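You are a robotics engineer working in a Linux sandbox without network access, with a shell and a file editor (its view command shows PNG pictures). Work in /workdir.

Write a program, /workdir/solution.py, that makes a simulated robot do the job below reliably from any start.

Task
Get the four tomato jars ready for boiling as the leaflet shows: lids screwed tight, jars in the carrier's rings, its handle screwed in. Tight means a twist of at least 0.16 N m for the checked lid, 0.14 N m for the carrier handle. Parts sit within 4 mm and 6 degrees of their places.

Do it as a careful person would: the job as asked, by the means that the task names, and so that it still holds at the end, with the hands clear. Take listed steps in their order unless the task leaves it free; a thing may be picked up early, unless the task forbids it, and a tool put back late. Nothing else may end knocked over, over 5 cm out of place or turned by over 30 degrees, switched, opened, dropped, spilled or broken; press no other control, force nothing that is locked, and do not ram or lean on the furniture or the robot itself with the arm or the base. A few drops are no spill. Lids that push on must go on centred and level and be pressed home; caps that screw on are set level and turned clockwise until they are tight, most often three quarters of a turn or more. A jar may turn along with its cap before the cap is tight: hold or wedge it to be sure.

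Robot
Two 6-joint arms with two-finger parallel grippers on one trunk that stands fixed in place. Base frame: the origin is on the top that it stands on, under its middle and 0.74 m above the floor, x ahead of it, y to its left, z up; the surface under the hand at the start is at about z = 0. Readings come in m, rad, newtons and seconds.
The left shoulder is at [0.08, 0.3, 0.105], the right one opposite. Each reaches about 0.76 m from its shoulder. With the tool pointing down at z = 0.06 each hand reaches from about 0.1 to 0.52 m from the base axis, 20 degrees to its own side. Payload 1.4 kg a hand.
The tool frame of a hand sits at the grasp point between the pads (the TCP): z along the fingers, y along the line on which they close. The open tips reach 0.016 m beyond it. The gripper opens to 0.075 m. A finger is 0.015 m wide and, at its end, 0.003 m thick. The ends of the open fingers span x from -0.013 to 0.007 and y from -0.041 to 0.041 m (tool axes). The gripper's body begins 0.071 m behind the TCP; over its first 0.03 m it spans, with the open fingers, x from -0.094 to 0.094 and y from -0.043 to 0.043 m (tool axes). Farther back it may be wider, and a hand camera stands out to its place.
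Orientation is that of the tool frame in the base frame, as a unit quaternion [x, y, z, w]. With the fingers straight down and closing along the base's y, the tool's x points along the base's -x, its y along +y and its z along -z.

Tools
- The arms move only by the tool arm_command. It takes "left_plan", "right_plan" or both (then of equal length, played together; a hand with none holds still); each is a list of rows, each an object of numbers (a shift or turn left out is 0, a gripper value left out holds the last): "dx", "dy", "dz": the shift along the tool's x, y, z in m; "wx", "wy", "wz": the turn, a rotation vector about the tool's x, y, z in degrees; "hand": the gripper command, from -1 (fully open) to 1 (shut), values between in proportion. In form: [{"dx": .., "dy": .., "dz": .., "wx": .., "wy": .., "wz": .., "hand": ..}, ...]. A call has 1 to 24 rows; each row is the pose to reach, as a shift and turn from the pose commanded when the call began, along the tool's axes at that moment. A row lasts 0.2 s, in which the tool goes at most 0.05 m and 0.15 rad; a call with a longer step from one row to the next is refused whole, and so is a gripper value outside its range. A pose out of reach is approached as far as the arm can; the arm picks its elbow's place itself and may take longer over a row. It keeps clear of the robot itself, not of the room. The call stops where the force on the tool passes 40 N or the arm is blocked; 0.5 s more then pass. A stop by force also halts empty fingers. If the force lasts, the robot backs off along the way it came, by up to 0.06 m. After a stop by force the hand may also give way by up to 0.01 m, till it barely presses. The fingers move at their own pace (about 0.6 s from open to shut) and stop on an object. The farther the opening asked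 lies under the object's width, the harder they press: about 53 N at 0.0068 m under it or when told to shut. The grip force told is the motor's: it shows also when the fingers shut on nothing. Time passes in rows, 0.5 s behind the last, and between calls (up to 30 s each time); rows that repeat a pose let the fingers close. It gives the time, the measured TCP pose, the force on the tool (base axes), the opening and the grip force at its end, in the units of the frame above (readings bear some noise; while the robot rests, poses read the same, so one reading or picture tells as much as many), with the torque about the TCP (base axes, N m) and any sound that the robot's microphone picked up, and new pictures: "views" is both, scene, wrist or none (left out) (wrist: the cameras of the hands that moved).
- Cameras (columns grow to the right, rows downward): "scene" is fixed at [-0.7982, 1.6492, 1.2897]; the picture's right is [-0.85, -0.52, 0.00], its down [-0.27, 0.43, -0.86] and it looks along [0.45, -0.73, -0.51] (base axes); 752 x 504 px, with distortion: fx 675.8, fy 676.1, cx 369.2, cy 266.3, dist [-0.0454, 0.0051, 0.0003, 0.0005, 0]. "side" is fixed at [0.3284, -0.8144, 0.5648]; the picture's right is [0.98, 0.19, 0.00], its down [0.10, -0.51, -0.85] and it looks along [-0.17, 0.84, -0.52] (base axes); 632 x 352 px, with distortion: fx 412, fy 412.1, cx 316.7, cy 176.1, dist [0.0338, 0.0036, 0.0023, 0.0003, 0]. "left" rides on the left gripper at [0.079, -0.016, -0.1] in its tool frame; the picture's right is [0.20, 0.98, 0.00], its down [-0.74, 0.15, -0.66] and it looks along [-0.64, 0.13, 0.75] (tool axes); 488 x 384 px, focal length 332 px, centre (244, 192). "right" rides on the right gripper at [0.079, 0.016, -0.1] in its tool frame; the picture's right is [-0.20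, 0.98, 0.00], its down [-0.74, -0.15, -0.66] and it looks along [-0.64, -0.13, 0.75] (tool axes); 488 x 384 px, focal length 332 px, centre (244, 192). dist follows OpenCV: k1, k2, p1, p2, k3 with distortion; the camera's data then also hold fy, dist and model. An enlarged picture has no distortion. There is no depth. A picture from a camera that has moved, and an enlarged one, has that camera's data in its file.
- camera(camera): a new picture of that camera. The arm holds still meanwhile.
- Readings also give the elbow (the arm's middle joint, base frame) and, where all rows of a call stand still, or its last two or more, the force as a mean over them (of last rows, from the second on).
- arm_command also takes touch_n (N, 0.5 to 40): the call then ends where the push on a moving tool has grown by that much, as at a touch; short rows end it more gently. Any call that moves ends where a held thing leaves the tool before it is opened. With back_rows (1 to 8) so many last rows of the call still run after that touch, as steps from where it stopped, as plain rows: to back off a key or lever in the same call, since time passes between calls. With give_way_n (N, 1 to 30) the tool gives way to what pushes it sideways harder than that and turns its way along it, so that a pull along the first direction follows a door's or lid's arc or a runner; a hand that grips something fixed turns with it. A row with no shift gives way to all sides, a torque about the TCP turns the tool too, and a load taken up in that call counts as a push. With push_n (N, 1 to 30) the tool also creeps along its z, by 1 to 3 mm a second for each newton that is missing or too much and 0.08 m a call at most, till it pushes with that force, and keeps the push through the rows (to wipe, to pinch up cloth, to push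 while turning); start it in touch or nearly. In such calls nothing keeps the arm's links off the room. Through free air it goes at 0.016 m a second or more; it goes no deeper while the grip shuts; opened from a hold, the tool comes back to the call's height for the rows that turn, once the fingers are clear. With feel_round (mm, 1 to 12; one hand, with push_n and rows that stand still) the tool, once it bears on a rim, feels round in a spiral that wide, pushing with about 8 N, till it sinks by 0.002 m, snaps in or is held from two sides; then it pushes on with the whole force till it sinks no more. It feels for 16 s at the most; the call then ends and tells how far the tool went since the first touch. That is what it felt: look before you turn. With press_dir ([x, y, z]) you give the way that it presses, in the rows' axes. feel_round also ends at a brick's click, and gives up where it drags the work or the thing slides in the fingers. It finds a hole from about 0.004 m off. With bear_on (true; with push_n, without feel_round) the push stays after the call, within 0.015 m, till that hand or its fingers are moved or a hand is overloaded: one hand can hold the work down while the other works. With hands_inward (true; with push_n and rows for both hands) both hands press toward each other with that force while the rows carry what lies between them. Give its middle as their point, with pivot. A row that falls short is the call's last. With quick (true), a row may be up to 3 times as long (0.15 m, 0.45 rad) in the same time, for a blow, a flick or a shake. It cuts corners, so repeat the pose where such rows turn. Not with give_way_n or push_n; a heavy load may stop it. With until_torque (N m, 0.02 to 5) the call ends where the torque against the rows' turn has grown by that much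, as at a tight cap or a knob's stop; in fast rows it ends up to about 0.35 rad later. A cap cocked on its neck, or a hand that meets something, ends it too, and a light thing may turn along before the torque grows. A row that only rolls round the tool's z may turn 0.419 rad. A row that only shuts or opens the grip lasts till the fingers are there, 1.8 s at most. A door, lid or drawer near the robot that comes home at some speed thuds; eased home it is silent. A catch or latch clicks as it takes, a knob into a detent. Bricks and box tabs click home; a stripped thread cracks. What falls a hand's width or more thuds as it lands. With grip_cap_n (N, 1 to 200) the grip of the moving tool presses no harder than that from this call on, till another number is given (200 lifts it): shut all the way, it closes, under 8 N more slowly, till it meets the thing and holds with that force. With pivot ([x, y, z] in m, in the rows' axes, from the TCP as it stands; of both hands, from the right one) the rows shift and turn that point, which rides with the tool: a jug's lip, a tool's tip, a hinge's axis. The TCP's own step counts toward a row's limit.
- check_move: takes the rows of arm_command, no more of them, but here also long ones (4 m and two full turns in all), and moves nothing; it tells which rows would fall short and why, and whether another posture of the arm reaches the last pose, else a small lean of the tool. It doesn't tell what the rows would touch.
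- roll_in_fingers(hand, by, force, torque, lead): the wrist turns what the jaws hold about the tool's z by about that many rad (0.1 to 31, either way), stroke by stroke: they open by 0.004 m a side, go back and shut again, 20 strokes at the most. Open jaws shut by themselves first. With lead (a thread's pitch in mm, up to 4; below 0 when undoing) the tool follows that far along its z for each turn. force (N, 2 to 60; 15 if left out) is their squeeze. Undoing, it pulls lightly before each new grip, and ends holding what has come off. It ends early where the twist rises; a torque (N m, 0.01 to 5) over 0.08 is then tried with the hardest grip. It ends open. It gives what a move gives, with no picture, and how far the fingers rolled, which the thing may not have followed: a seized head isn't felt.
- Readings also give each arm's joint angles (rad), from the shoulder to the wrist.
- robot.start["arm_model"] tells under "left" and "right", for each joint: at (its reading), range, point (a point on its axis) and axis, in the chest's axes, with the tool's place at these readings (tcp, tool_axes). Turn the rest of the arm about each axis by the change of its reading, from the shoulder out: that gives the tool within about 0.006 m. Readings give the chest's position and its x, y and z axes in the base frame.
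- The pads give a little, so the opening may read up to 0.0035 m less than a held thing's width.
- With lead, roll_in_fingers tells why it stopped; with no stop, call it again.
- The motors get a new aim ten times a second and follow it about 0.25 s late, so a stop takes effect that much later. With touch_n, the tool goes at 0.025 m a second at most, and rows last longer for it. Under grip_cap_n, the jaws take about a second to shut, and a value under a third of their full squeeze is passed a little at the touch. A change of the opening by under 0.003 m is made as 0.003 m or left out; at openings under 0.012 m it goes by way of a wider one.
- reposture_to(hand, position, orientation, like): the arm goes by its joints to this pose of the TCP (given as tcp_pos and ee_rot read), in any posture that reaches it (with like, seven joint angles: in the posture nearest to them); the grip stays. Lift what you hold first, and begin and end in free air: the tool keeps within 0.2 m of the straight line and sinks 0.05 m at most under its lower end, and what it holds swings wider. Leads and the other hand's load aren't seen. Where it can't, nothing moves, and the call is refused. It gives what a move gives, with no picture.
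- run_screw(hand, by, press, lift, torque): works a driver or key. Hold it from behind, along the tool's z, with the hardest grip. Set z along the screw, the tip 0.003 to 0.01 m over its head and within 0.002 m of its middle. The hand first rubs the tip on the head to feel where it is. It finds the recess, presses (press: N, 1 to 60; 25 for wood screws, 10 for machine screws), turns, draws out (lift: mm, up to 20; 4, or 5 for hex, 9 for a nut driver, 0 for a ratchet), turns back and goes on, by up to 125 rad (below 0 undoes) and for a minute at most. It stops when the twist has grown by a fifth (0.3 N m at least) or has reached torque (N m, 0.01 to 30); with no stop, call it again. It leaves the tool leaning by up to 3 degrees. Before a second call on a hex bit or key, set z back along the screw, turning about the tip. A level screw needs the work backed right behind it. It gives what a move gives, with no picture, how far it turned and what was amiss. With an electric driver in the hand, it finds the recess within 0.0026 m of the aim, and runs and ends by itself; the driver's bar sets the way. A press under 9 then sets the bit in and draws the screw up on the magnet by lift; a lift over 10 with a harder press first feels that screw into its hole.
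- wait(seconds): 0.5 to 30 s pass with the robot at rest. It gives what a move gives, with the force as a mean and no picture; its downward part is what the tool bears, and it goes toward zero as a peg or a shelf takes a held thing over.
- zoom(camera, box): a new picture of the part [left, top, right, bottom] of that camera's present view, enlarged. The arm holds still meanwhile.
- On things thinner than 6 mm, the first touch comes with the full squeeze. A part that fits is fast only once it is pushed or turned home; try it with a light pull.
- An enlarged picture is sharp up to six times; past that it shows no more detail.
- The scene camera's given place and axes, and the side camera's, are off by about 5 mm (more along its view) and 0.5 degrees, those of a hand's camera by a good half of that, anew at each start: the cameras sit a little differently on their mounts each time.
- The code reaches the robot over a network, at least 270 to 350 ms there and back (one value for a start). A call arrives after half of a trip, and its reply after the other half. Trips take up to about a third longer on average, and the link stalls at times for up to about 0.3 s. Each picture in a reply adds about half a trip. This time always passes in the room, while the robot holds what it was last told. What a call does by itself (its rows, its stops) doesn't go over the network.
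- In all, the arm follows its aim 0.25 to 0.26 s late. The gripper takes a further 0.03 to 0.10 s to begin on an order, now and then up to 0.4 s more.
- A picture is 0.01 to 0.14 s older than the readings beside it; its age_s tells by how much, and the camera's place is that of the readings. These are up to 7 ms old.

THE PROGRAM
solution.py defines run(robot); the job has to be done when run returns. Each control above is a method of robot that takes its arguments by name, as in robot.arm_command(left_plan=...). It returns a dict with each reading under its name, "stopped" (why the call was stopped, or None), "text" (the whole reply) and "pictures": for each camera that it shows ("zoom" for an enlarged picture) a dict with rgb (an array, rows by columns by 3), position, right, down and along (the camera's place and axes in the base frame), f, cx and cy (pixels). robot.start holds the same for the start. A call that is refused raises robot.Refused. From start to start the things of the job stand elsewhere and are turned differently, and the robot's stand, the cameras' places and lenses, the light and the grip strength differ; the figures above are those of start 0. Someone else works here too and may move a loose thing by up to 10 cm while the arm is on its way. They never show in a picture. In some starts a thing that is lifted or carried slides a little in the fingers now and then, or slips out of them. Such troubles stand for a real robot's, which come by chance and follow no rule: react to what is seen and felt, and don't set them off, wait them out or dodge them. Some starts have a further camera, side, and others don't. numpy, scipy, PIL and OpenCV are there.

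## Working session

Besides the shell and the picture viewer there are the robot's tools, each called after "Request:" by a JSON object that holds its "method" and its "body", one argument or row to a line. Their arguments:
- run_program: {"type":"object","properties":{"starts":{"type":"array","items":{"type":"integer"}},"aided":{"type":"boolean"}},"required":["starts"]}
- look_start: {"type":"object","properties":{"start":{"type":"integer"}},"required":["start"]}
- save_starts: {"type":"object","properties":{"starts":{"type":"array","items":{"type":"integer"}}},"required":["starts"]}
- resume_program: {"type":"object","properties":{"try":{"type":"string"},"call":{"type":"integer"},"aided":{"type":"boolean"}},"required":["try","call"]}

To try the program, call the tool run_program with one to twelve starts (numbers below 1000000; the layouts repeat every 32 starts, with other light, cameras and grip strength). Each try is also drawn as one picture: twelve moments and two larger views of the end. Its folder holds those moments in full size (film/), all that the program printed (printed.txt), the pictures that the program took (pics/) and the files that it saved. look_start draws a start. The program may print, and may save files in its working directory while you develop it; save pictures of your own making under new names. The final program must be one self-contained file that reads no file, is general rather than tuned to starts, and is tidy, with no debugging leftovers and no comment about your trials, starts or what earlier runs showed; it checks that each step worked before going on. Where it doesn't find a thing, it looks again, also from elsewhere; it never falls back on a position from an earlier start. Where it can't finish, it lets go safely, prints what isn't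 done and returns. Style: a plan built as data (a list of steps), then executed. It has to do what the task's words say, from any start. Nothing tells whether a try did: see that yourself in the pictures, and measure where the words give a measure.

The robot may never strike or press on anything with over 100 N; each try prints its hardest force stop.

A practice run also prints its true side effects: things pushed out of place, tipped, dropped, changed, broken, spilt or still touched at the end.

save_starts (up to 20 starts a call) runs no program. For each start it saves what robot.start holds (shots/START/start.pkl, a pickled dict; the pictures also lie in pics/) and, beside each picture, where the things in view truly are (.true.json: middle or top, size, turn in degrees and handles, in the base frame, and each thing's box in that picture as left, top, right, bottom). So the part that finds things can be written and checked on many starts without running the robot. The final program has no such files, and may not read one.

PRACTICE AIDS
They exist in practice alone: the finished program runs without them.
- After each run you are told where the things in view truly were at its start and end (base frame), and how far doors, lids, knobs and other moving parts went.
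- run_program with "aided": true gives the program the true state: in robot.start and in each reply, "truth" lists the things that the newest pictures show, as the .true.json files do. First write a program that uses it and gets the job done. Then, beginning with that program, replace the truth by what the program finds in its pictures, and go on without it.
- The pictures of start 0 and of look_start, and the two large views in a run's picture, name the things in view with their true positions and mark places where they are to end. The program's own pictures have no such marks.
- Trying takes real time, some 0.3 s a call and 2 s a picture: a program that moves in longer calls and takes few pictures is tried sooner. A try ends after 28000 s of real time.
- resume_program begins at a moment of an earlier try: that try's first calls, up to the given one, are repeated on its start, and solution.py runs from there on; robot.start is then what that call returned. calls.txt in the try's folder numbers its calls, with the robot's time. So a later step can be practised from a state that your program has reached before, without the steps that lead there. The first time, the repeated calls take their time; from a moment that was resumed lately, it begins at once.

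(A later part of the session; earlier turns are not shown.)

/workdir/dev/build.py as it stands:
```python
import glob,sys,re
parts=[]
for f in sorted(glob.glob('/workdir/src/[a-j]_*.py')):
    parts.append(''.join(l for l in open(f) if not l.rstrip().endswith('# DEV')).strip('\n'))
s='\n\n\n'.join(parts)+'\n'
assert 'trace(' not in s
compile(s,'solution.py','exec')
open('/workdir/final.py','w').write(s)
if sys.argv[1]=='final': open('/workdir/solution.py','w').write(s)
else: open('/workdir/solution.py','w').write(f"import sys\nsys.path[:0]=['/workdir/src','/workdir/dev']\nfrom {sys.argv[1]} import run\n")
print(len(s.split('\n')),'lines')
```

```bash
cd /workdir/dev && python3 build.py final && cd .. && cat src/j_main.py
```

```text
2415 lines
from i_skill import *  # DEV
# ---------------------------------------------------------------------------
# The steps of the job
# ---------------------------------------------------------------------------

SET_HEIGHT = {JAR: PLATE_H + JAR_H / 2, LID: 0.091, HANDLE: 0.084}
TIGHT_HEIGHT = {LID: 0.087, HANDLE: 0.078}
LID_TURN, HANDLE_TURN = rad(280), rad(8 * 360)
LID_TORQUES, HANDLE_TORQUES = (0.3, 0.55), (0.25, 0.32)  # N m, with a margin for the friction of the joints
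STUD = "stud"
TRIES = 7


@contextlib.contextmanager
def reported(aim):
    """Print a trouble, or a fit that has nothing to go by, on the way to an aim, and go on."""
    try:
        yield
    except (Trouble, ValueError) as trouble:
        print(f"Trying to {aim}: {trouble}.")
        trace("TROUBLE", aim, trouble)  # DEV


def seat_pose(cell, kind, seat):
    """Where a part is when it has just been set in its place."""
    if kind is LID:
        under = cell.seated(JAR, seat).at
    else:
        under = apply(cell.carrier, cell.rings[seat] if kind is JAR else np.zeros(3))
    return pose([*under[:2], SET_HEIGHT[kind]])


def open_seats(cell):
    """The kinds and seats that could take a part now."""
    seats = [(LID if cell.seated(JAR, k) else JAR, k) for k in range(len(RINGS)) if not cell.seated(LID, k)]
    return seats or [(HANDLE, STUD)] * (not cell.seated(HANDLE, STUD))


def map_table(cell):
    """Find the carrier, calibrate both arms on it, and find all else."""
    for arm in cell.arms:
        arm.errors = ERROR_MEAN.copy()
        if arm.T[2, 3] < 0.15:
            arm.follow([arm.q, arm.q - [0, 0.35, 0, 0, 0, 0]])
    views = cell.survey(0.12 * (cell.surveys > 0))
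    sightings = list(filter(None, (sight_carrier(view, [0.3, 0], 0.28) for view in views if view.q[0] > 0)))
    if not sightings:
        raise Trouble("did not find the carrier")
    guess = laid_flat(max(sightings, key=lambda sighting: sighting.holes.sum()).carrier())
    cell.carrier, sightings = calibrate(cell.arms, sightings, guess)
    cell.calibrate_arms(sightings)
    for arm in cell.arms:
        arm.white = white_of([view for view in views if view.arm is arm])
    for view in views:
        view.refresh()
    cell.leaflet = find_leaflet(views)
    if cell.leaflet is None:
        raise Trouble("did not find the leaflet")
    cell.boards, cell.trivets = find_boards(views), find_trivet(views)
    cell.rings = RINGS[np.argsort(-norm(apply(cell.carrier, RINGS) - foot("left")))]
    find_parts(cell, views)


def find_parts(cell, views):
    """Find the loose parts in these pictures; while some are missing, in new ones from other places."""
    likely = [(kind, seat_pose(cell, kind, seat)) for kind, seat in open_seats(cell)]
    try:
        for shaken in (0.12, 0.2, None):
            if cell.take_stock(views, likely) or shaken is None:
                break
            views = cell.survey(shaken)
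    finally:
        cell.mapped = True
    for kind, seat in open_seats(cell):
        for thing in cell.loose(kind):
            if norm(thing.at - seat_pose(cell, kind, seat)[:3, 3]) < 0.012 and (kind is not JAR or thing.stands):
                with reported(f"see if the {kind.name} has got to its place"):
                    confirm(cell, cell.nearer_arm(thing.at), thing, seat)


def choose(cell, kind, goal, rise=LIFT):
    """The loose part to take next: of those that are easy to bring, the one nearest to the carrier."""
    things = sorted(cell.loose(kind), key=lambda thing: norm(thing.at - cell.carrier[:3, 3]))
    if not things:
        raise Trouble(f"did not find a loose {kind.name}")
    costs = []
    for thing in things[:len(things) * (len(things) > 1)]:
        costs.append(first_move(cell, thing, goal[None], rise)[0])
        if costs[-1] < (2.5 if norm(thing.at - cell.carrier[:3, 3]) < 0.16 else 1) * RELAY_COST:
            return thing
    return things[np.argmin(costs or [0])]


def confirm(cell, arm, thing, seat):
    """Look whether a part that was let go sits upright in its place."""
    place = seat_pose(cell, thing.kind, seat)
    thing.T, thing.seat = place, seat
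    there = False
    try:
        seen = cell.inspect(arm, thing, 3)
        off = thing.at - place[:3, 3]
        there = (seen and norm(off[:2]) < (0.009 if thing.kind is HANDLE else 0.005) and angle(thing.T[:3, 2], Z) < 0.1
                 and (-0.005 < off[2] < 0.008 if thing.kind is JAR else -0.009 < off[2] < 0.004))
        trace("confirm", thing, seen, there, off * 1e3)  # DEV
    finally:
        thing.seat = seat if there else None
    if not there:
        raise Trouble(f"the {thing.kind.name} does not sit in its place")
    thing.T = pose([*thing.at[:2], place[2, 3]])


def measure(cell, arm, thing):
    """Measure anew where a seated part is, with the jar under a lid; returns the height that it was seen at."""
    stack = [(other, other.at[2]) for other in cell.things if other.seat == thing.seat]
    if not cell.inspect(arm, thing, 4):
        thing.seat = None
        raise Trouble(f"the {thing.kind.name} is no longer where it was")
    trace("again", thing)  # DEV
    x, y, height = thing.at
    for other, z in stack:
        other.T = pose([x, y, z])
    return height


def measure_load(cell, arm):
    """Measure all four jars anew, and place the carrier by them."""
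    tops = [cell.seated(LID, k) or cell.seated(JAR, k) for k in range(len(RINGS))]
    for top in tops:
        measure(cell, arm, top)
    places = np.array([top.at for top in tops]) * [1, 1, 0]
    cell.carrier = pose(places.mean(0), rot(2, np.arctan2(np.cross(cell.rings, places)[:, 2].sum(), (cell.rings * places).sum())))


def look_again(cell, arm, thing):
    """Measure a seated part anew, and the whole load if it has shifted."""
    was = thing.at
    height = measure(cell, arm, thing)
    if norm((thing.at - was)[:2]) > 0.0045 and thing.kind is not HANDLE:
        measure_load(cell, arm)
    return height


def follow_carrier(cell, seat):
    """Look where the carrier stands now, until a picture shows it where it is expected, with this ring free."""
    seen = np.zeros((0, 1, 3))
    for _ in range(5):
        mark = Thing(LID, pose(apply(cell.carrier, cell.empty_rings().mean(0) + PLATE_H * Z)))
        view = cell.look_at(cell.nearer_arm(mark.at), mark, lambda ways: 4 * ramp(angle(ways, seen), 0.3, 0.1).sum(0),
                            (0.05, 0.15, 0.3), wide=True)
        seen = np.r_[seen, [[view.T[:3, 3] - mark.at]]]
        was, (carrier, holes) = cell.carrier, cell.carrier_in(view)
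        trace("ring", untwist(inv(was) @ carrier)[[0, 1, 5]] * [1e3, 1e3, 57], round(holes, 1))  # DEV
        if holes > 4:
            cell.move_carrier(carrier)
            if norm((carrier - was)[:3, 3]) < 0.008 and cell.ring_is_free(view, seat):
                return
    raise Trouble("the carrier's empty ring is not seen where it was")


def seat_jar(cell, seat):
    """Stand a jar in a ring; the carrier is looked at again just before, in case it has been moved."""
    covered = any(map(cell.over_carrier, cell.loose(JAR)))
    if not covered:
        follow_carrier(cell, seat)
    place = seat_pose(cell, JAR, seat)
    arm = fetch(cell, choose(cell, JAR, place), place[None])
    T = bring_over(cell, arm, place[None])
    carrier, holes = cell.carrier_in(cell.view(arm))
    trace("under", untwist(inv(cell.carrier) @ carrier)[[0, 1, 5]] * [1e3, 1e3, 57], round(holes, 1))  # DEV
    if norm((carrier - cell.carrier)[:3, 3]) > 0.006 if holes > 4 else covered or holes < -2:
        follow_carrier(cell, seat)
        T = bring_over(cell, arm, seat_pose(cell, JAR, seat)[None])
    put_home(cell, arm, T, RING_TOP - PLATE_H, 0.004)
    confirm(cell, arm, let_go(arm), seat)


def set_lid(cell, seat):
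    """Set a lid level on a jar's neck, which is first measured by the arm that is to fetch the lid."""
    jar, place = cell.seated(JAR, seat), seat_pose(cell, LID, seat)
    lid = choose(cell, LID, place)
    if all(norm((other.at - jar.at)[:2]) > JAR_R for other in cell.loose(LID)):
        look_again(cell, first_move(cell, lid, place[None])[1], jar)
    places = seat_pose(cell, LID, seat)[None]
    arm = fetch(cell, lid, places)
    put_home(cell, arm, bring_over(cell, arm, places, base=jar), 0.006, 0.002)
    confirm(cell, arm, let_go(arm), seat)


def run_lid_down(cell, seat):
    """Pressed down, the jar stays still until the lid is nearly tight."""
    lid = cell.seated(LID, seat)
    lid.T = pose([*lid.at[:2], TIGHT_HEIGHT[LID]])
    arm = plan_strokes(cell, lid, LID_TURNS)[0]
    look_again(cell, arm, lid)
    screw(cell, lid, plan_strokes(cell, lid, LID_TURNS), LID_TURN - lid.turned, 20, (0.16, 0.16), 0.3)
    lid.down = True


def tighten_lid(cell, seat):
    """One hand holds the jar while the other turns the lid."""
    lid, jar = cell.seated(LID, seat), cell.seated(JAR, seat)
    look_again(cell, cell.nearer_arm(lid.at), lid)
    (helper, pinch, T), strokes = plan_held_strokes(cell, lid, jar)
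    stand_before(cell, helper, pinch, T)
    take_hold(cell, helper, pinch, T, "jar")
    trace("pinched", jar, np.array([-unit(helper.T[:3, 2] * [1, 1, 0]) @ (helper.T - T)[:3, 3]]) * 1e3)  # DEV
    with cell.risking(T):
        tight = screw(cell, lid, strokes, 2 * np.pi, 8, LID_TORQUES, 0.09, helper)
    cell.park(cell.other(helper))
    open_fingers(helper, pinch)
    helper.glide(backed(T, pinch.back), 0.015)
    check_tight(cell, cell.other(helper), lid, tight)


def check_tight(cell, arm, thing, tight):
    """A part is tight if the torque ended its turning, and it is seen to be down on its seat."""
    if not tight:
        raise Trouble(f"the {thing.kind.name} turns on and on")
    if look_again(cell, arm, thing) > TIGHT_HEIGHT[thing.kind] + 0.003:
        raise Trouble(f"the {thing.kind.name} is not seen to be screwed home")
    thing.tight = True


def set_handle(cell, seat):
    """Stand the handle on the stud between the four jars."""
    rise = 0.095
    handle = choose(cell, HANDLE, seat_pose(cell, HANDLE, seat), rise)
    measure_load(cell, cell.nearer_arm(handle.at))
    places = seat_pose(cell, HANDLE, seat)[None]
    arm = fetch(cell, handle, places, rise)
    set_on_stud(cell, arm, bring_over(cell, arm, places, rise))
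    confirm(cell, arm, let_go(arm), seat)


def tighten_handle(cell, seat):
    """The weight of the full carrier holds it still against the handle's twist."""
    handle = cell.seated(HANDLE, seat)
    handle.T = pose([*handle.at[:2], (SET_HEIGHT[HANDLE] + TIGHT_HEIGHT[HANDLE]) / 2])
    arm = plan_strokes(cell, handle, KNOB_TURNS)[0]
    look_again(cell, arm, handle)
    tight = screw(cell, handle, plan_strokes(cell, handle, KNOB_TURNS), HANDLE_TURN, 5, HANDLE_TORQUES, 0.2)
    check_tight(cell, arm, handle, tight)


def unload(cell, arm):
    """Put what a hand holds on a free place, if need be going by the planned grip; failing that, on what is under it."""
    thing = arm.held.thing
    for rest, as_seen in 2 * list(itertools.product(thing.kind.rests, (True, False))):
        with reported(f"put the {thing.kind.name} down"):
            if arm.held:
                arm.held.grip = arm.held.grip if as_seen else arm.held.grip.planned
                arm.glide(room_above(cell, arm, arm.T, LIFT), 0.015)
                put_down(cell, arm, free_places(cell, thing, rest, 150))
    if arm.held:
        arm.lower(0)
        let_go(arm)


def clear_hands(cell):
    """Put down what is held, and draw both arms back."""
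    for arm in cell.arms:
        with reported(f"clear the {arm.hand} hand"):
            if arm.held:
                unload(cell, arm)
            elif arm.T[2, 3] < 0.16:
                arm.set_grip(max(arm.width, min(arm.width + 0.016, OPENING)))
                ways = np.array([backed(arm.T, 0.05), backed(arm.T, 0.025), raised(arm.T, 0.03), arm.T])
                arm.glide(ways[np.argmax(arm.reach(ways)[1] > 0.01)], 0.015)
    for arm in cell.arms:
        with reported(f"draw the {arm.hand} arm back"):
            cell.park(arm)


def recover(cell):
    """After a trouble, empty the hands and look over the whole table again."""
    clear_hands(cell)
    if cell.rings is None:
        return
    cell.mapped = False
    views = cell.survey()
    carrier = None
    if len(cell.empty_rings()):
        carrier, hits, _ = max((track_carrier(view, cell.carrier, cell.empty_rings()) for view in views), key=lambda found: found[1])
        carrier = carrier if hits > 5 else None
    if carrier is None and len(cell.empty_rings()) < 2:
        carrier = find_full_carrier(views, cell.carrier)
    trace("carrier", None if carrier is None else untwist(inv(cell.carrier) @ carrier)[[0, 1, 5]] * [1e3, 1e3, 57])  # DEV
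    if carrier is not None and norm((carrier - cell.carrier)[:3, 3]) > 0.012:
        cell.move_carrier(carrier)
    find_parts(cell, views)


class Step:
    """One step of the plan: what to do, and how to tell that it is done."""

    def __init__(self, name, act, done, *args):
        self.name, self.act, self.done, self.args = name, act, done, args
        self.tries = 0


def make_plan():
    def is_(kind, state):
        return lambda cell, seat: bool(getattr(cell.seated(kind, seat), state, False))
    plan = [Step("find the carrier and the parts", map_table, lambda cell: cell.rings is not None)]
    plan += [Step(f"stand jar {k + 1} in its ring", seat_jar, is_(JAR, "upright"), k) for k in range(4)]
    for k in range(4):
        plan += [Step(f"set lid {k + 1} on its jar", set_lid, is_(LID, "upright"), k),
                 Step(f"screw lid {k + 1} down", run_lid_down, is_(LID, "down"), k),
                 Step(f"tighten lid {k + 1}", tighten_lid, is_(LID, "tight"), k)]
    return plan + [Step("set the handle on its stud", set_handle, is_(HANDLE, "upright"), STUD),
                   Step("screw the handle tight", tighten_handle, is_(HANDLE, "tight"), STUD)]


def carry_out(cell, plan):
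    """Do the first step that is not done, again and again; returns the steps that remain."""
    while True:
        remaining = [step for step in plan if not step.done(cell, *step.args)]
        if not remaining or remaining[0].tries == TRIES:
            return remaining
        step = remaining[0]
        step.tries += 1
        trace("STEP", step.name)  # DEV
        with reported(step.name):
            step.act(cell, *step.args)
            continue
        with reported("find the parts again"):
            recover(cell)


def run(robot):
    cell = Cell(robot)
    remaining = carry_out(cell, make_plan())
    clear_hands(cell)
    print("Not done: " + "; ".join(step.name for step in remaining) if remaining else "All done.")
```

```bash
cd /workdir && cat src/i_skill.py
```

```text
from h_plan import *  # DEV
# ---------------------------------------------------------------------------
# Picking up, setting down and screwing
# ---------------------------------------------------------------------------

FAST, SLOW = 0.1, 0.035  # rad a row, along a thread and at its end


def best_hold(cell, arm, thing, places, grip, rise=LIFT):
    """The best of these places for a grip, and the tool's pose there."""
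    T, cost = holds(cell, arm, thing, places, grip, rise)
    if np.isinf(cost.min()):
        raise Trouble(f"the {arm.hand} arm has no room for the {thing.kind.name}")
    return places[cost.argmin()], T[cost.argmin()]


def same_hold(T, place, grip):
    """The tool's pose for a grip on a part at this place that is turned most like T."""
    options = place @ turn(2, rad(np.arange(0, 360, 0.25))) @ grip.T
    return options[norm((options - T)[:, :3, :3].reshape(-1, 9)).argmin()]


def room_above(cell, arm, T, rise):
    """A pose above T for the loaded hand: by rise at least, and above the jars if the arm can."""
    poses = lifted(T, np.arange(rise, max(rise, 0.17 - T[2, 3]) + 0.005, 0.01)[:, None])
    space = Space(arm, cell.shapes(arm), arm.width, arm.held.grip.carrying(arm.held.thing.kind))
    return poses[max(np.cumprod(space.rate(poses, 0.06)[1] > 0.004).sum() - 1, 0)]


def stand_before(cell, arm, grip, T, alone=True):
    if alone:
        cell.park(cell.other(arm))
    with cell.risking(T):
        cell.go(arm, inverse(arm.hand, backed(T, grip.back))[0], grip.opening)


def close_fingers(arm, grip, name):
    arm.set_grip(grip.width - 0.01)
    trace("closed", arm)  # DEV
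    if not -0.005 < arm.width - grip.width < 0.002:
        arm.set_grip(grip.opening)
        raise Trouble(f"the fingers did not close on the {name} as they should")


def take_hold(cell, arm, grip, T, name):
    """Move the open hand along its fingers to T, and close it there."""
    with cell.risking(T):
        arm.settle(backed(T, grip.back), 0.002, 4)
        if not arm.feel_toward(T):
            arm.settle(T)
        trace("at grip", arm, T)  # DEV
        if norm((arm.T - T)[:3, 3]) > 0.005:
            raise Trouble(f"the fingers met something on their way to the {name}")
        close_fingers(arm, grip, name)


def open_fingers(arm, grip, push=0):
    """Open, and take back a push at the same time."""
    arm.send(raised(arm.aim, 0.0002 * push)[None], grip=1 - 2 * grip.opening / OPENING)
    arm.aim = arm.read


def pick_up(cell, arm, thing, grip):
    """Take a part; tells False, with nothing touched, when a last look does not show it where it was."""
    T = best_hold(cell, arm, thing, thing.T[None], grip)[1]
    stand_before(cell, arm, grip, T)
    view = cell.view(arm, thing.at, thing.kind.half + 0.03)
    if thing.in_sight(view) > 0.5:
        shown = follow_up(thing, thing.views + [view])
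        trace("last look", thing, shown)  # DEV
        if not shown and (thing.missed_at is None or norm(thing.at - thing.missed_at) > 0.005):
            thing.missed_at = thing.at
            return False
        T = same_hold(T, thing.T, grip)
    take_hold(cell, arm, grip, T, thing.kind.name)
    arm.held = Held(thing, grip.as_it_lies(inv(arm.T) @ thing.T))
    if arm.glide(room_above(cell, arm, arm.T, LIFT), 0.015) not in (None, FELL_SHORT):
        raise Trouble(f"the {thing.kind.name} did not come up")
    return True


def look_in_hand(cell, arm, base=None):
    """Measure anew how the held part sits in the fingers, and where the part below it is, as far as they show."""
    thing, grip = arm.held.thing, arm.held.grip
    view = cell.view(arm)
    thing.T = expected = view.tool @ inv(grip.T)
    tilt = 0.12 if thing.kind is LID else 0.01
    shown = thing.kind is not HANDLE and thing.in_sight(view) > 0.4 and follow_up(thing, [view], [0.004, 0.004, tilt, tilt], 0.01)
    if thing.kind is LID and (T := find_checks(view, [thing.T, expected])) is not None:
        thing.T, shown = T, True
        trace("checks")  # DEV
    elif thing.kind is LID and thing.upright:
        thing.T, shown = expected, False
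    if shown:
        arm.held.grip = grip.as_it_lies(inv(view.tool) @ thing.T)
    trace("in hand", thing, shown, untwist(grip.T @ inv(arm.held.grip.T)) * [1e3, 1e3, 1e3, 57, 57, 57])  # DEV
    if base is not None:
        view.hide(thing.spheres())
        if base.in_sight(view) > 0.35:
            shown = follow_up(base, [view], [0.003, 0.0005, 0.002, 0.002])
            trace("base", base, shown)  # DEV


def bring_over(cell, arm, places, rise=LIFT, base=None):
    """Bring the held part high over the best of these places, which go with the base; returns the tool's goal."""
    thing = arm.held.thing
    cell.park(cell.other(arm))
    for _ in range(3):
        grip, was = arm.held.grip, base and base.at
        place, T = best_hold(cell, arm, thing, places, grip, rise)
        cell.go(arm, inverse(arm.hand, room_above(cell, arm, T, rise))[0])
        look_in_hand(cell, arm, base)
        if base is not None:
            places = place = pose((base.at - was) * [1, 1, 0]) @ place[None]
        if angle(grip.T[2, :3], arm.held.grip.T[2, :3]) < 0.06:
            break
    T = same_hold(T, place.reshape(4, 4), arm.held.grip)
    arm.settle(raised(T, arm.T[2, 3] - T[2, 3]), 0.002, 2)
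    return T


def hover(arm, T, height):
    """Come down to a height over T. Each of the last steps corrects the one before, so no joint has to turn back."""
    if arm.glide(raised(T, min(height + 0.011, arm.T[2, 3] - T[2, 3])), 0.012):
        raise Trouble(f"the {arm.held.thing.kind.name} was stopped on its way down")
    for left in (0.008, 0.0055, 0.0035, 0.002, 0.001, 0.0005, 0):
        arm.settle(raised(T, height + left), 0, 1)
        if left < 0.003 and norm((arm.T - T)[:2, 3]) < 0.0006:
            break
    trace("hover", arm, raised(T, height))  # DEV


def let_go(arm):
    thing, grip = arm.held.thing, arm.held.grip
    thing.T, thing.views, arm.held = arm.T @ inv(grip.T), [], None
    open_fingers(arm, grip)
    arm.glide(backed(thing.T @ grip.T, grip.back), 0.015)
    return thing


def put_down(cell, arm, places):
    """Put the held part on the best of these free places."""
    T = bring_over(cell, arm, places)
    with cell.risking(T):
        hover(arm, T, 0.014)
        met = arm.lower(T[2, 3] - 0.018)
        trace("down", arm, T, met, arm.held.thing)  # DEV
        if not met or arm.T[2, 3] - T[2, 3] > 0.012:
            raise Trouble(f"the {arm.held.thing.kind.name} did not come to rest where it should")
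    let_go(arm)


def land(cell, arm, T, rim):
    """Lower the held part toward T; returns the share of the rim's height by which its highest side stays up."""
    thing, level = arm.held.thing, (T @ inv(arm.held.grip.T))[2, 3]
    if not arm.lower(T[2, 3] - 0.012):
        raise Trouble(f"the {thing.kind.name} met nothing to rest on")
    for push in (10, 0):
        look_in_hand(cell, arm)
        share = (thing.at[2] + thing.kind.radius * norm(thing.T[:2, 2]) - level) / rim
        trace("down", arm, T, thing, round(float(share), 2))  # DEV
        if not push or not 0.25 < share < 0.8:
            return share
        arm.press(push, 5)


def put_home(cell, arm, T, rim, play):
    """Lower the held part into its seat, where the tool is at T. The seat has a rim so high, and so much play.

    A part that lands on the rim is lifted and tried at the likeliest spot that is left; it leans away from the seat."""
    thing, place = arm.held.thing, (T @ inv(arm.held.grip.T))[:3, 3]
    spots = chart(place, 4 * play, play / 4, place[2]).reshape(-1, 3)
    chance = np.exp(-norm(spots - place) / (0.6 * play))
    with cell.risking(T):
        for k in range(8):
            hover(arm, T, rim + play / 2)
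            over = (arm.T @ inv(arm.held.grip.T))[:3, 3]
            if land(cell, arm, T, rim) < 0.5 + 0.03 * k:
                return
            away = (np.array([over, thing.at])[:, None] - spots) * [1, 1, 0]
            chance *= (0.02 + ramp(norm(away).min(0), 0.5 * play, 1.5 * play)) * (0.2 + ramp(unit(away[1]) @ thing.T[:3, 2], 0, 0.1))
            arm.glide(raised(arm.T, 0.014), 0.012)
            T = same_hold(T, pose(spots[chance.argmax()]), arm.held.grip)
            if Space(arm, cell.shapes(arm), arm.held.grip.opening).rate(T[None], 0.005)[1][0] < -0.004:
                break
        raise Trouble(f"the {thing.kind.name} did not go into its place")


def watch_stud(cell, holder, T):
    """Bring the free arm to where it sees the stud while the holder goes down to T; returns its view and the stud's top."""
    arm, near = cell.other(holder), apply(cell.carrier, STUD_TOP * Z)
    low = [robot_shape(holder.hand, inverse(holder.hand, raised(T, by))[0], holder.width) for by in (0, 0.05, 0.1)]
    shapes, screens = cell.shapes(arm) + low + holder.held.thing.shapes(), cell.obstacles([holder.held.thing]) + low
    tried = np.zeros((0, 1, 3))
    for _ in range(3):
        q = cell.vantage(arm, near, near, (0.27, 0.31, 0.35, 0.4), (0.28, 0.35, 0.43), shapes, screens,
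                         lambda ways: 4 * ramp(angle(ways, tried), 0.3, 0.1).sum(0))[1]
        if q is None:
            break
        cell.go(arm, q, OPENING)
        view = cell.view(arm, near + 0.01 * Z, 0.035)
        stud, score = match_edges(view, STUD_END, near, 0.008)
        trace("stud", (stud, stud - near, view.T[:3, 3] - near), round(float(score), 2))  # DEV
        if score > 0.35:
            return view, stud
        tried = np.r_[tried, [[view.T[:3, 3] - near]]]
    raise Trouble("did not get to see the stud")


def set_on_stud(cell, arm, T):
    """Lower the held handle to T under the other arm's eye. Where its socket lands on top of the stud, aim better."""
    watcher, knob = cell.other(arm), apply(T @ inv(arm.held.grip.T), arm.held.grip.height * Z)
    empty, stud = watch_stud(cell, arm, T)

    def socket_at(*heights):
        """For each height of its end over the stud's top, how far the socket is seen beside the stud, and how clearly."""
        view = cell.view(watcher, apply(cell.carrier, (STUD_TOP + 0.01) * Z), 0.035)
        found = [match_edges(view, SOCKET_END, stud + height * Z, 0.018, empty) for height in heights]
        trace("socket", *[w for socket, score in found for w in ((socket - stud) * 1e3, round(float(score), 2))])  # DEV
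        if max(score for _, score in found) < 0.1:
            raise Trouble("lost sight of the handle's socket")
        return [((socket - stud) * [1, 1, 0], score) for socket, score in found]

    def landing():
        """How far beside the stud the socket has landed, and whether it looks sunk onto it."""
        (off, on_top), (sunk_off, sunk) = socket_at(0, THREAD_TOP - STUD_TOP)
        return off, sunk > on_top and norm(sunk_off) < 0.003

    def swung(T, off):
        """The handle can only swing about its knob in the fingers, so that is how it is steered."""
        return pose(knob) @ twist(np.r_[0, 0, 0, np.cross(Z, off) / (knob[2] - THREAD_TOP)]) @ pose(-knob) @ T

    def sink(height, lead):
        """Press down from this height over T, aiming so far ahead, as far as the handle goes."""
        while True:
            arm.play(raised(T, height - np.array([[0.002], [lead]])))
            was, height = height, arm.T[2, 3] - T[2, 3]
            trace("rub", 0, np.zeros(2), np.zeros(2), (arm.T - T)[:3, 3] * 1e3, arm.held.thing)  # DEV
            if height > was - 0.0008 or height < -0.01:
                return height

    if arm.feel_toward(raised(T, 0.018), 0.012):
        raise Trouble("the handle met something on its way down")
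    hover(arm, T, 0.016)
    T, top, creep = swung(T, socket_at(0.008)[0][0]), 0.008, np.zeros(3)
    for k in range(20):
        arm.play(raised(T, top + np.array([[0.012], [0.01], [0.006], [0.003]])))
        height = sink(top + 0.002, 0.0075)
        off, sunk = landing()
        top = max(height, top)
        if not sunk and norm(off) < 0.003:
            arm.play(pose(0.002 * np.r_[CIRCLE[::8], CIRCLE[::8], [0 * Z]] + (height - 0.005) * Z) @ T)
            was, height = height, sink(height, 0.013 - 2 * norm(off))
            sunk = height < was - 0.002 and landing()[1]
        if sunk and height < top - 0.004:
            return cell.park(watcher)
        arm.play(raised(T, top + np.array([[0.004], [0.01]])))
        creep += 0.3 * (k > 0) * np.clip(off, -0.003, 0.003)
        T = swung(T, 0.7 * off + creep)
    raise Trouble("the handle did not find its stud")


def fetch(cell, thing, goals, rise=LIFT):
    """Take a part in such a grip that it can be brought to a goal, after putting it down as often as that needs.

    A lying jar whose ends can't be seen is first laid in the open."""
    for _ in range(7):
        arm = first_move(cell, thing, goals, rise)[1] if thing.views else cell.nearer_arm(thing.at)
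        if not cell.inspect(arm, thing, 3):
            raise Trouble(f"the {thing.kind.name} is no longer where it was")
        known = thing.kind is not JAR or thing.upright or thing.mouth_seen
        aims = goals if known else free_places(cell, thing, JAR.rests[1], 40)
        cost, arm, grip, place = first_move(cell, thing, aims, rise, known)
        trace("plan", thing, round(cost, 2), arm.hand, (GRIPS[thing.kind] + CRAMPED_GRIPS[thing.kind] + WEDGED_GRIPS[thing.kind]).index(grip), None if place is None else (place[:3, 3], place[:3, 2]))  # DEV
        if np.isinf(cost):
            break
        if pick_up(cell, arm, thing, grip):
            if place is None and known:
                return arm
            put_down(cell, arm, aims if place is None else place[None])
    raise Trouble(f"found no way to bring the {thing.kind.name} to its place")


def about(point, angles):
    """Turns about the upright axis through a point."""
    return pose(point) @ turn(2, angles) @ pose(-point)


def stroke(arm, grip, length, pace, push, torque):
    """Press the gripped part down and turn it clockwise; returns how far, and whether the torque ended it."""
    arm.press(push, 3 + push // 7)
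    start = arm.T
    angles = np.linspace(0, -length, min(int(np.ceil(abs(length) / pace)), 23) + 1)[1:]
    stopped = arm.play(about((start @ inv(grip.T))[:3, 3], angles) @ start, until_torque=torque, **arm.pressing(push))
    turned = start[:3, :3] @ arm.T[:3, :3].T
    trace("stroke", arm, round(float(np.degrees(np.arctan2(turned[1, 0], turned[0, 0])))), stopped and stopped[:60])  # DEV
    return np.arctan2(turned[1, 0], turned[0, 0]), bool(stopped) and "torque" in stopped


def screw(cell, thing, strokes, most, push, torques, give, helper=None):
    """Screw a part down, by `most` rad at most; tells whether it came to a stop.

    A stroke has to end on the first torque, and a further one on the second with no more than some give (rad)."""
    arm, grip, first, length = strokes
    trace("strokes", arm.hand, round(float(np.degrees(np.arctan2(grip.T[0, 2], -grip.T[2, 2])))), round(float(np.degrees(length))))  # DEV
    stand_before(cell, arm, grip, first, not helper)
    take_hold(cell, arm, grip, first, thing.kind.name)
    stops = 0
    while True:
        step = SLOW if stops or helper else FAST
        turned, stopped = stroke(arm, grip, min(length, 22 * step, most + 0.1), step, push, torques[stops > 0])
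        tight = stopped and stops > 0 and turned < give * stops
        stops = stopped * (1 + stops * bool(turned < 0.3))
        thing.turned, most = thing.turned + turned, most - max(turned, 0.2)
        open_fingers(arm, grip, push)
        if helper:
            helper.take_readings(arm.reply)
            if helper.width < 2 * JAR_R - 0.007:
                raise Trouble("the jar slipped out of the fingers that held it still")
        if tight or most < 0:
            break
        arm.play(about(thing.at, np.linspace(-turned, 0, int(abs(turned) / 0.135) + 2)) @ first)
        arm.settle(first, 0.001)
        close_fingers(arm, grip, thing.kind.name)
    arm.glide(backed(about(thing.at, -turned) @ first, grip.back), 0.015)
    return tight
```

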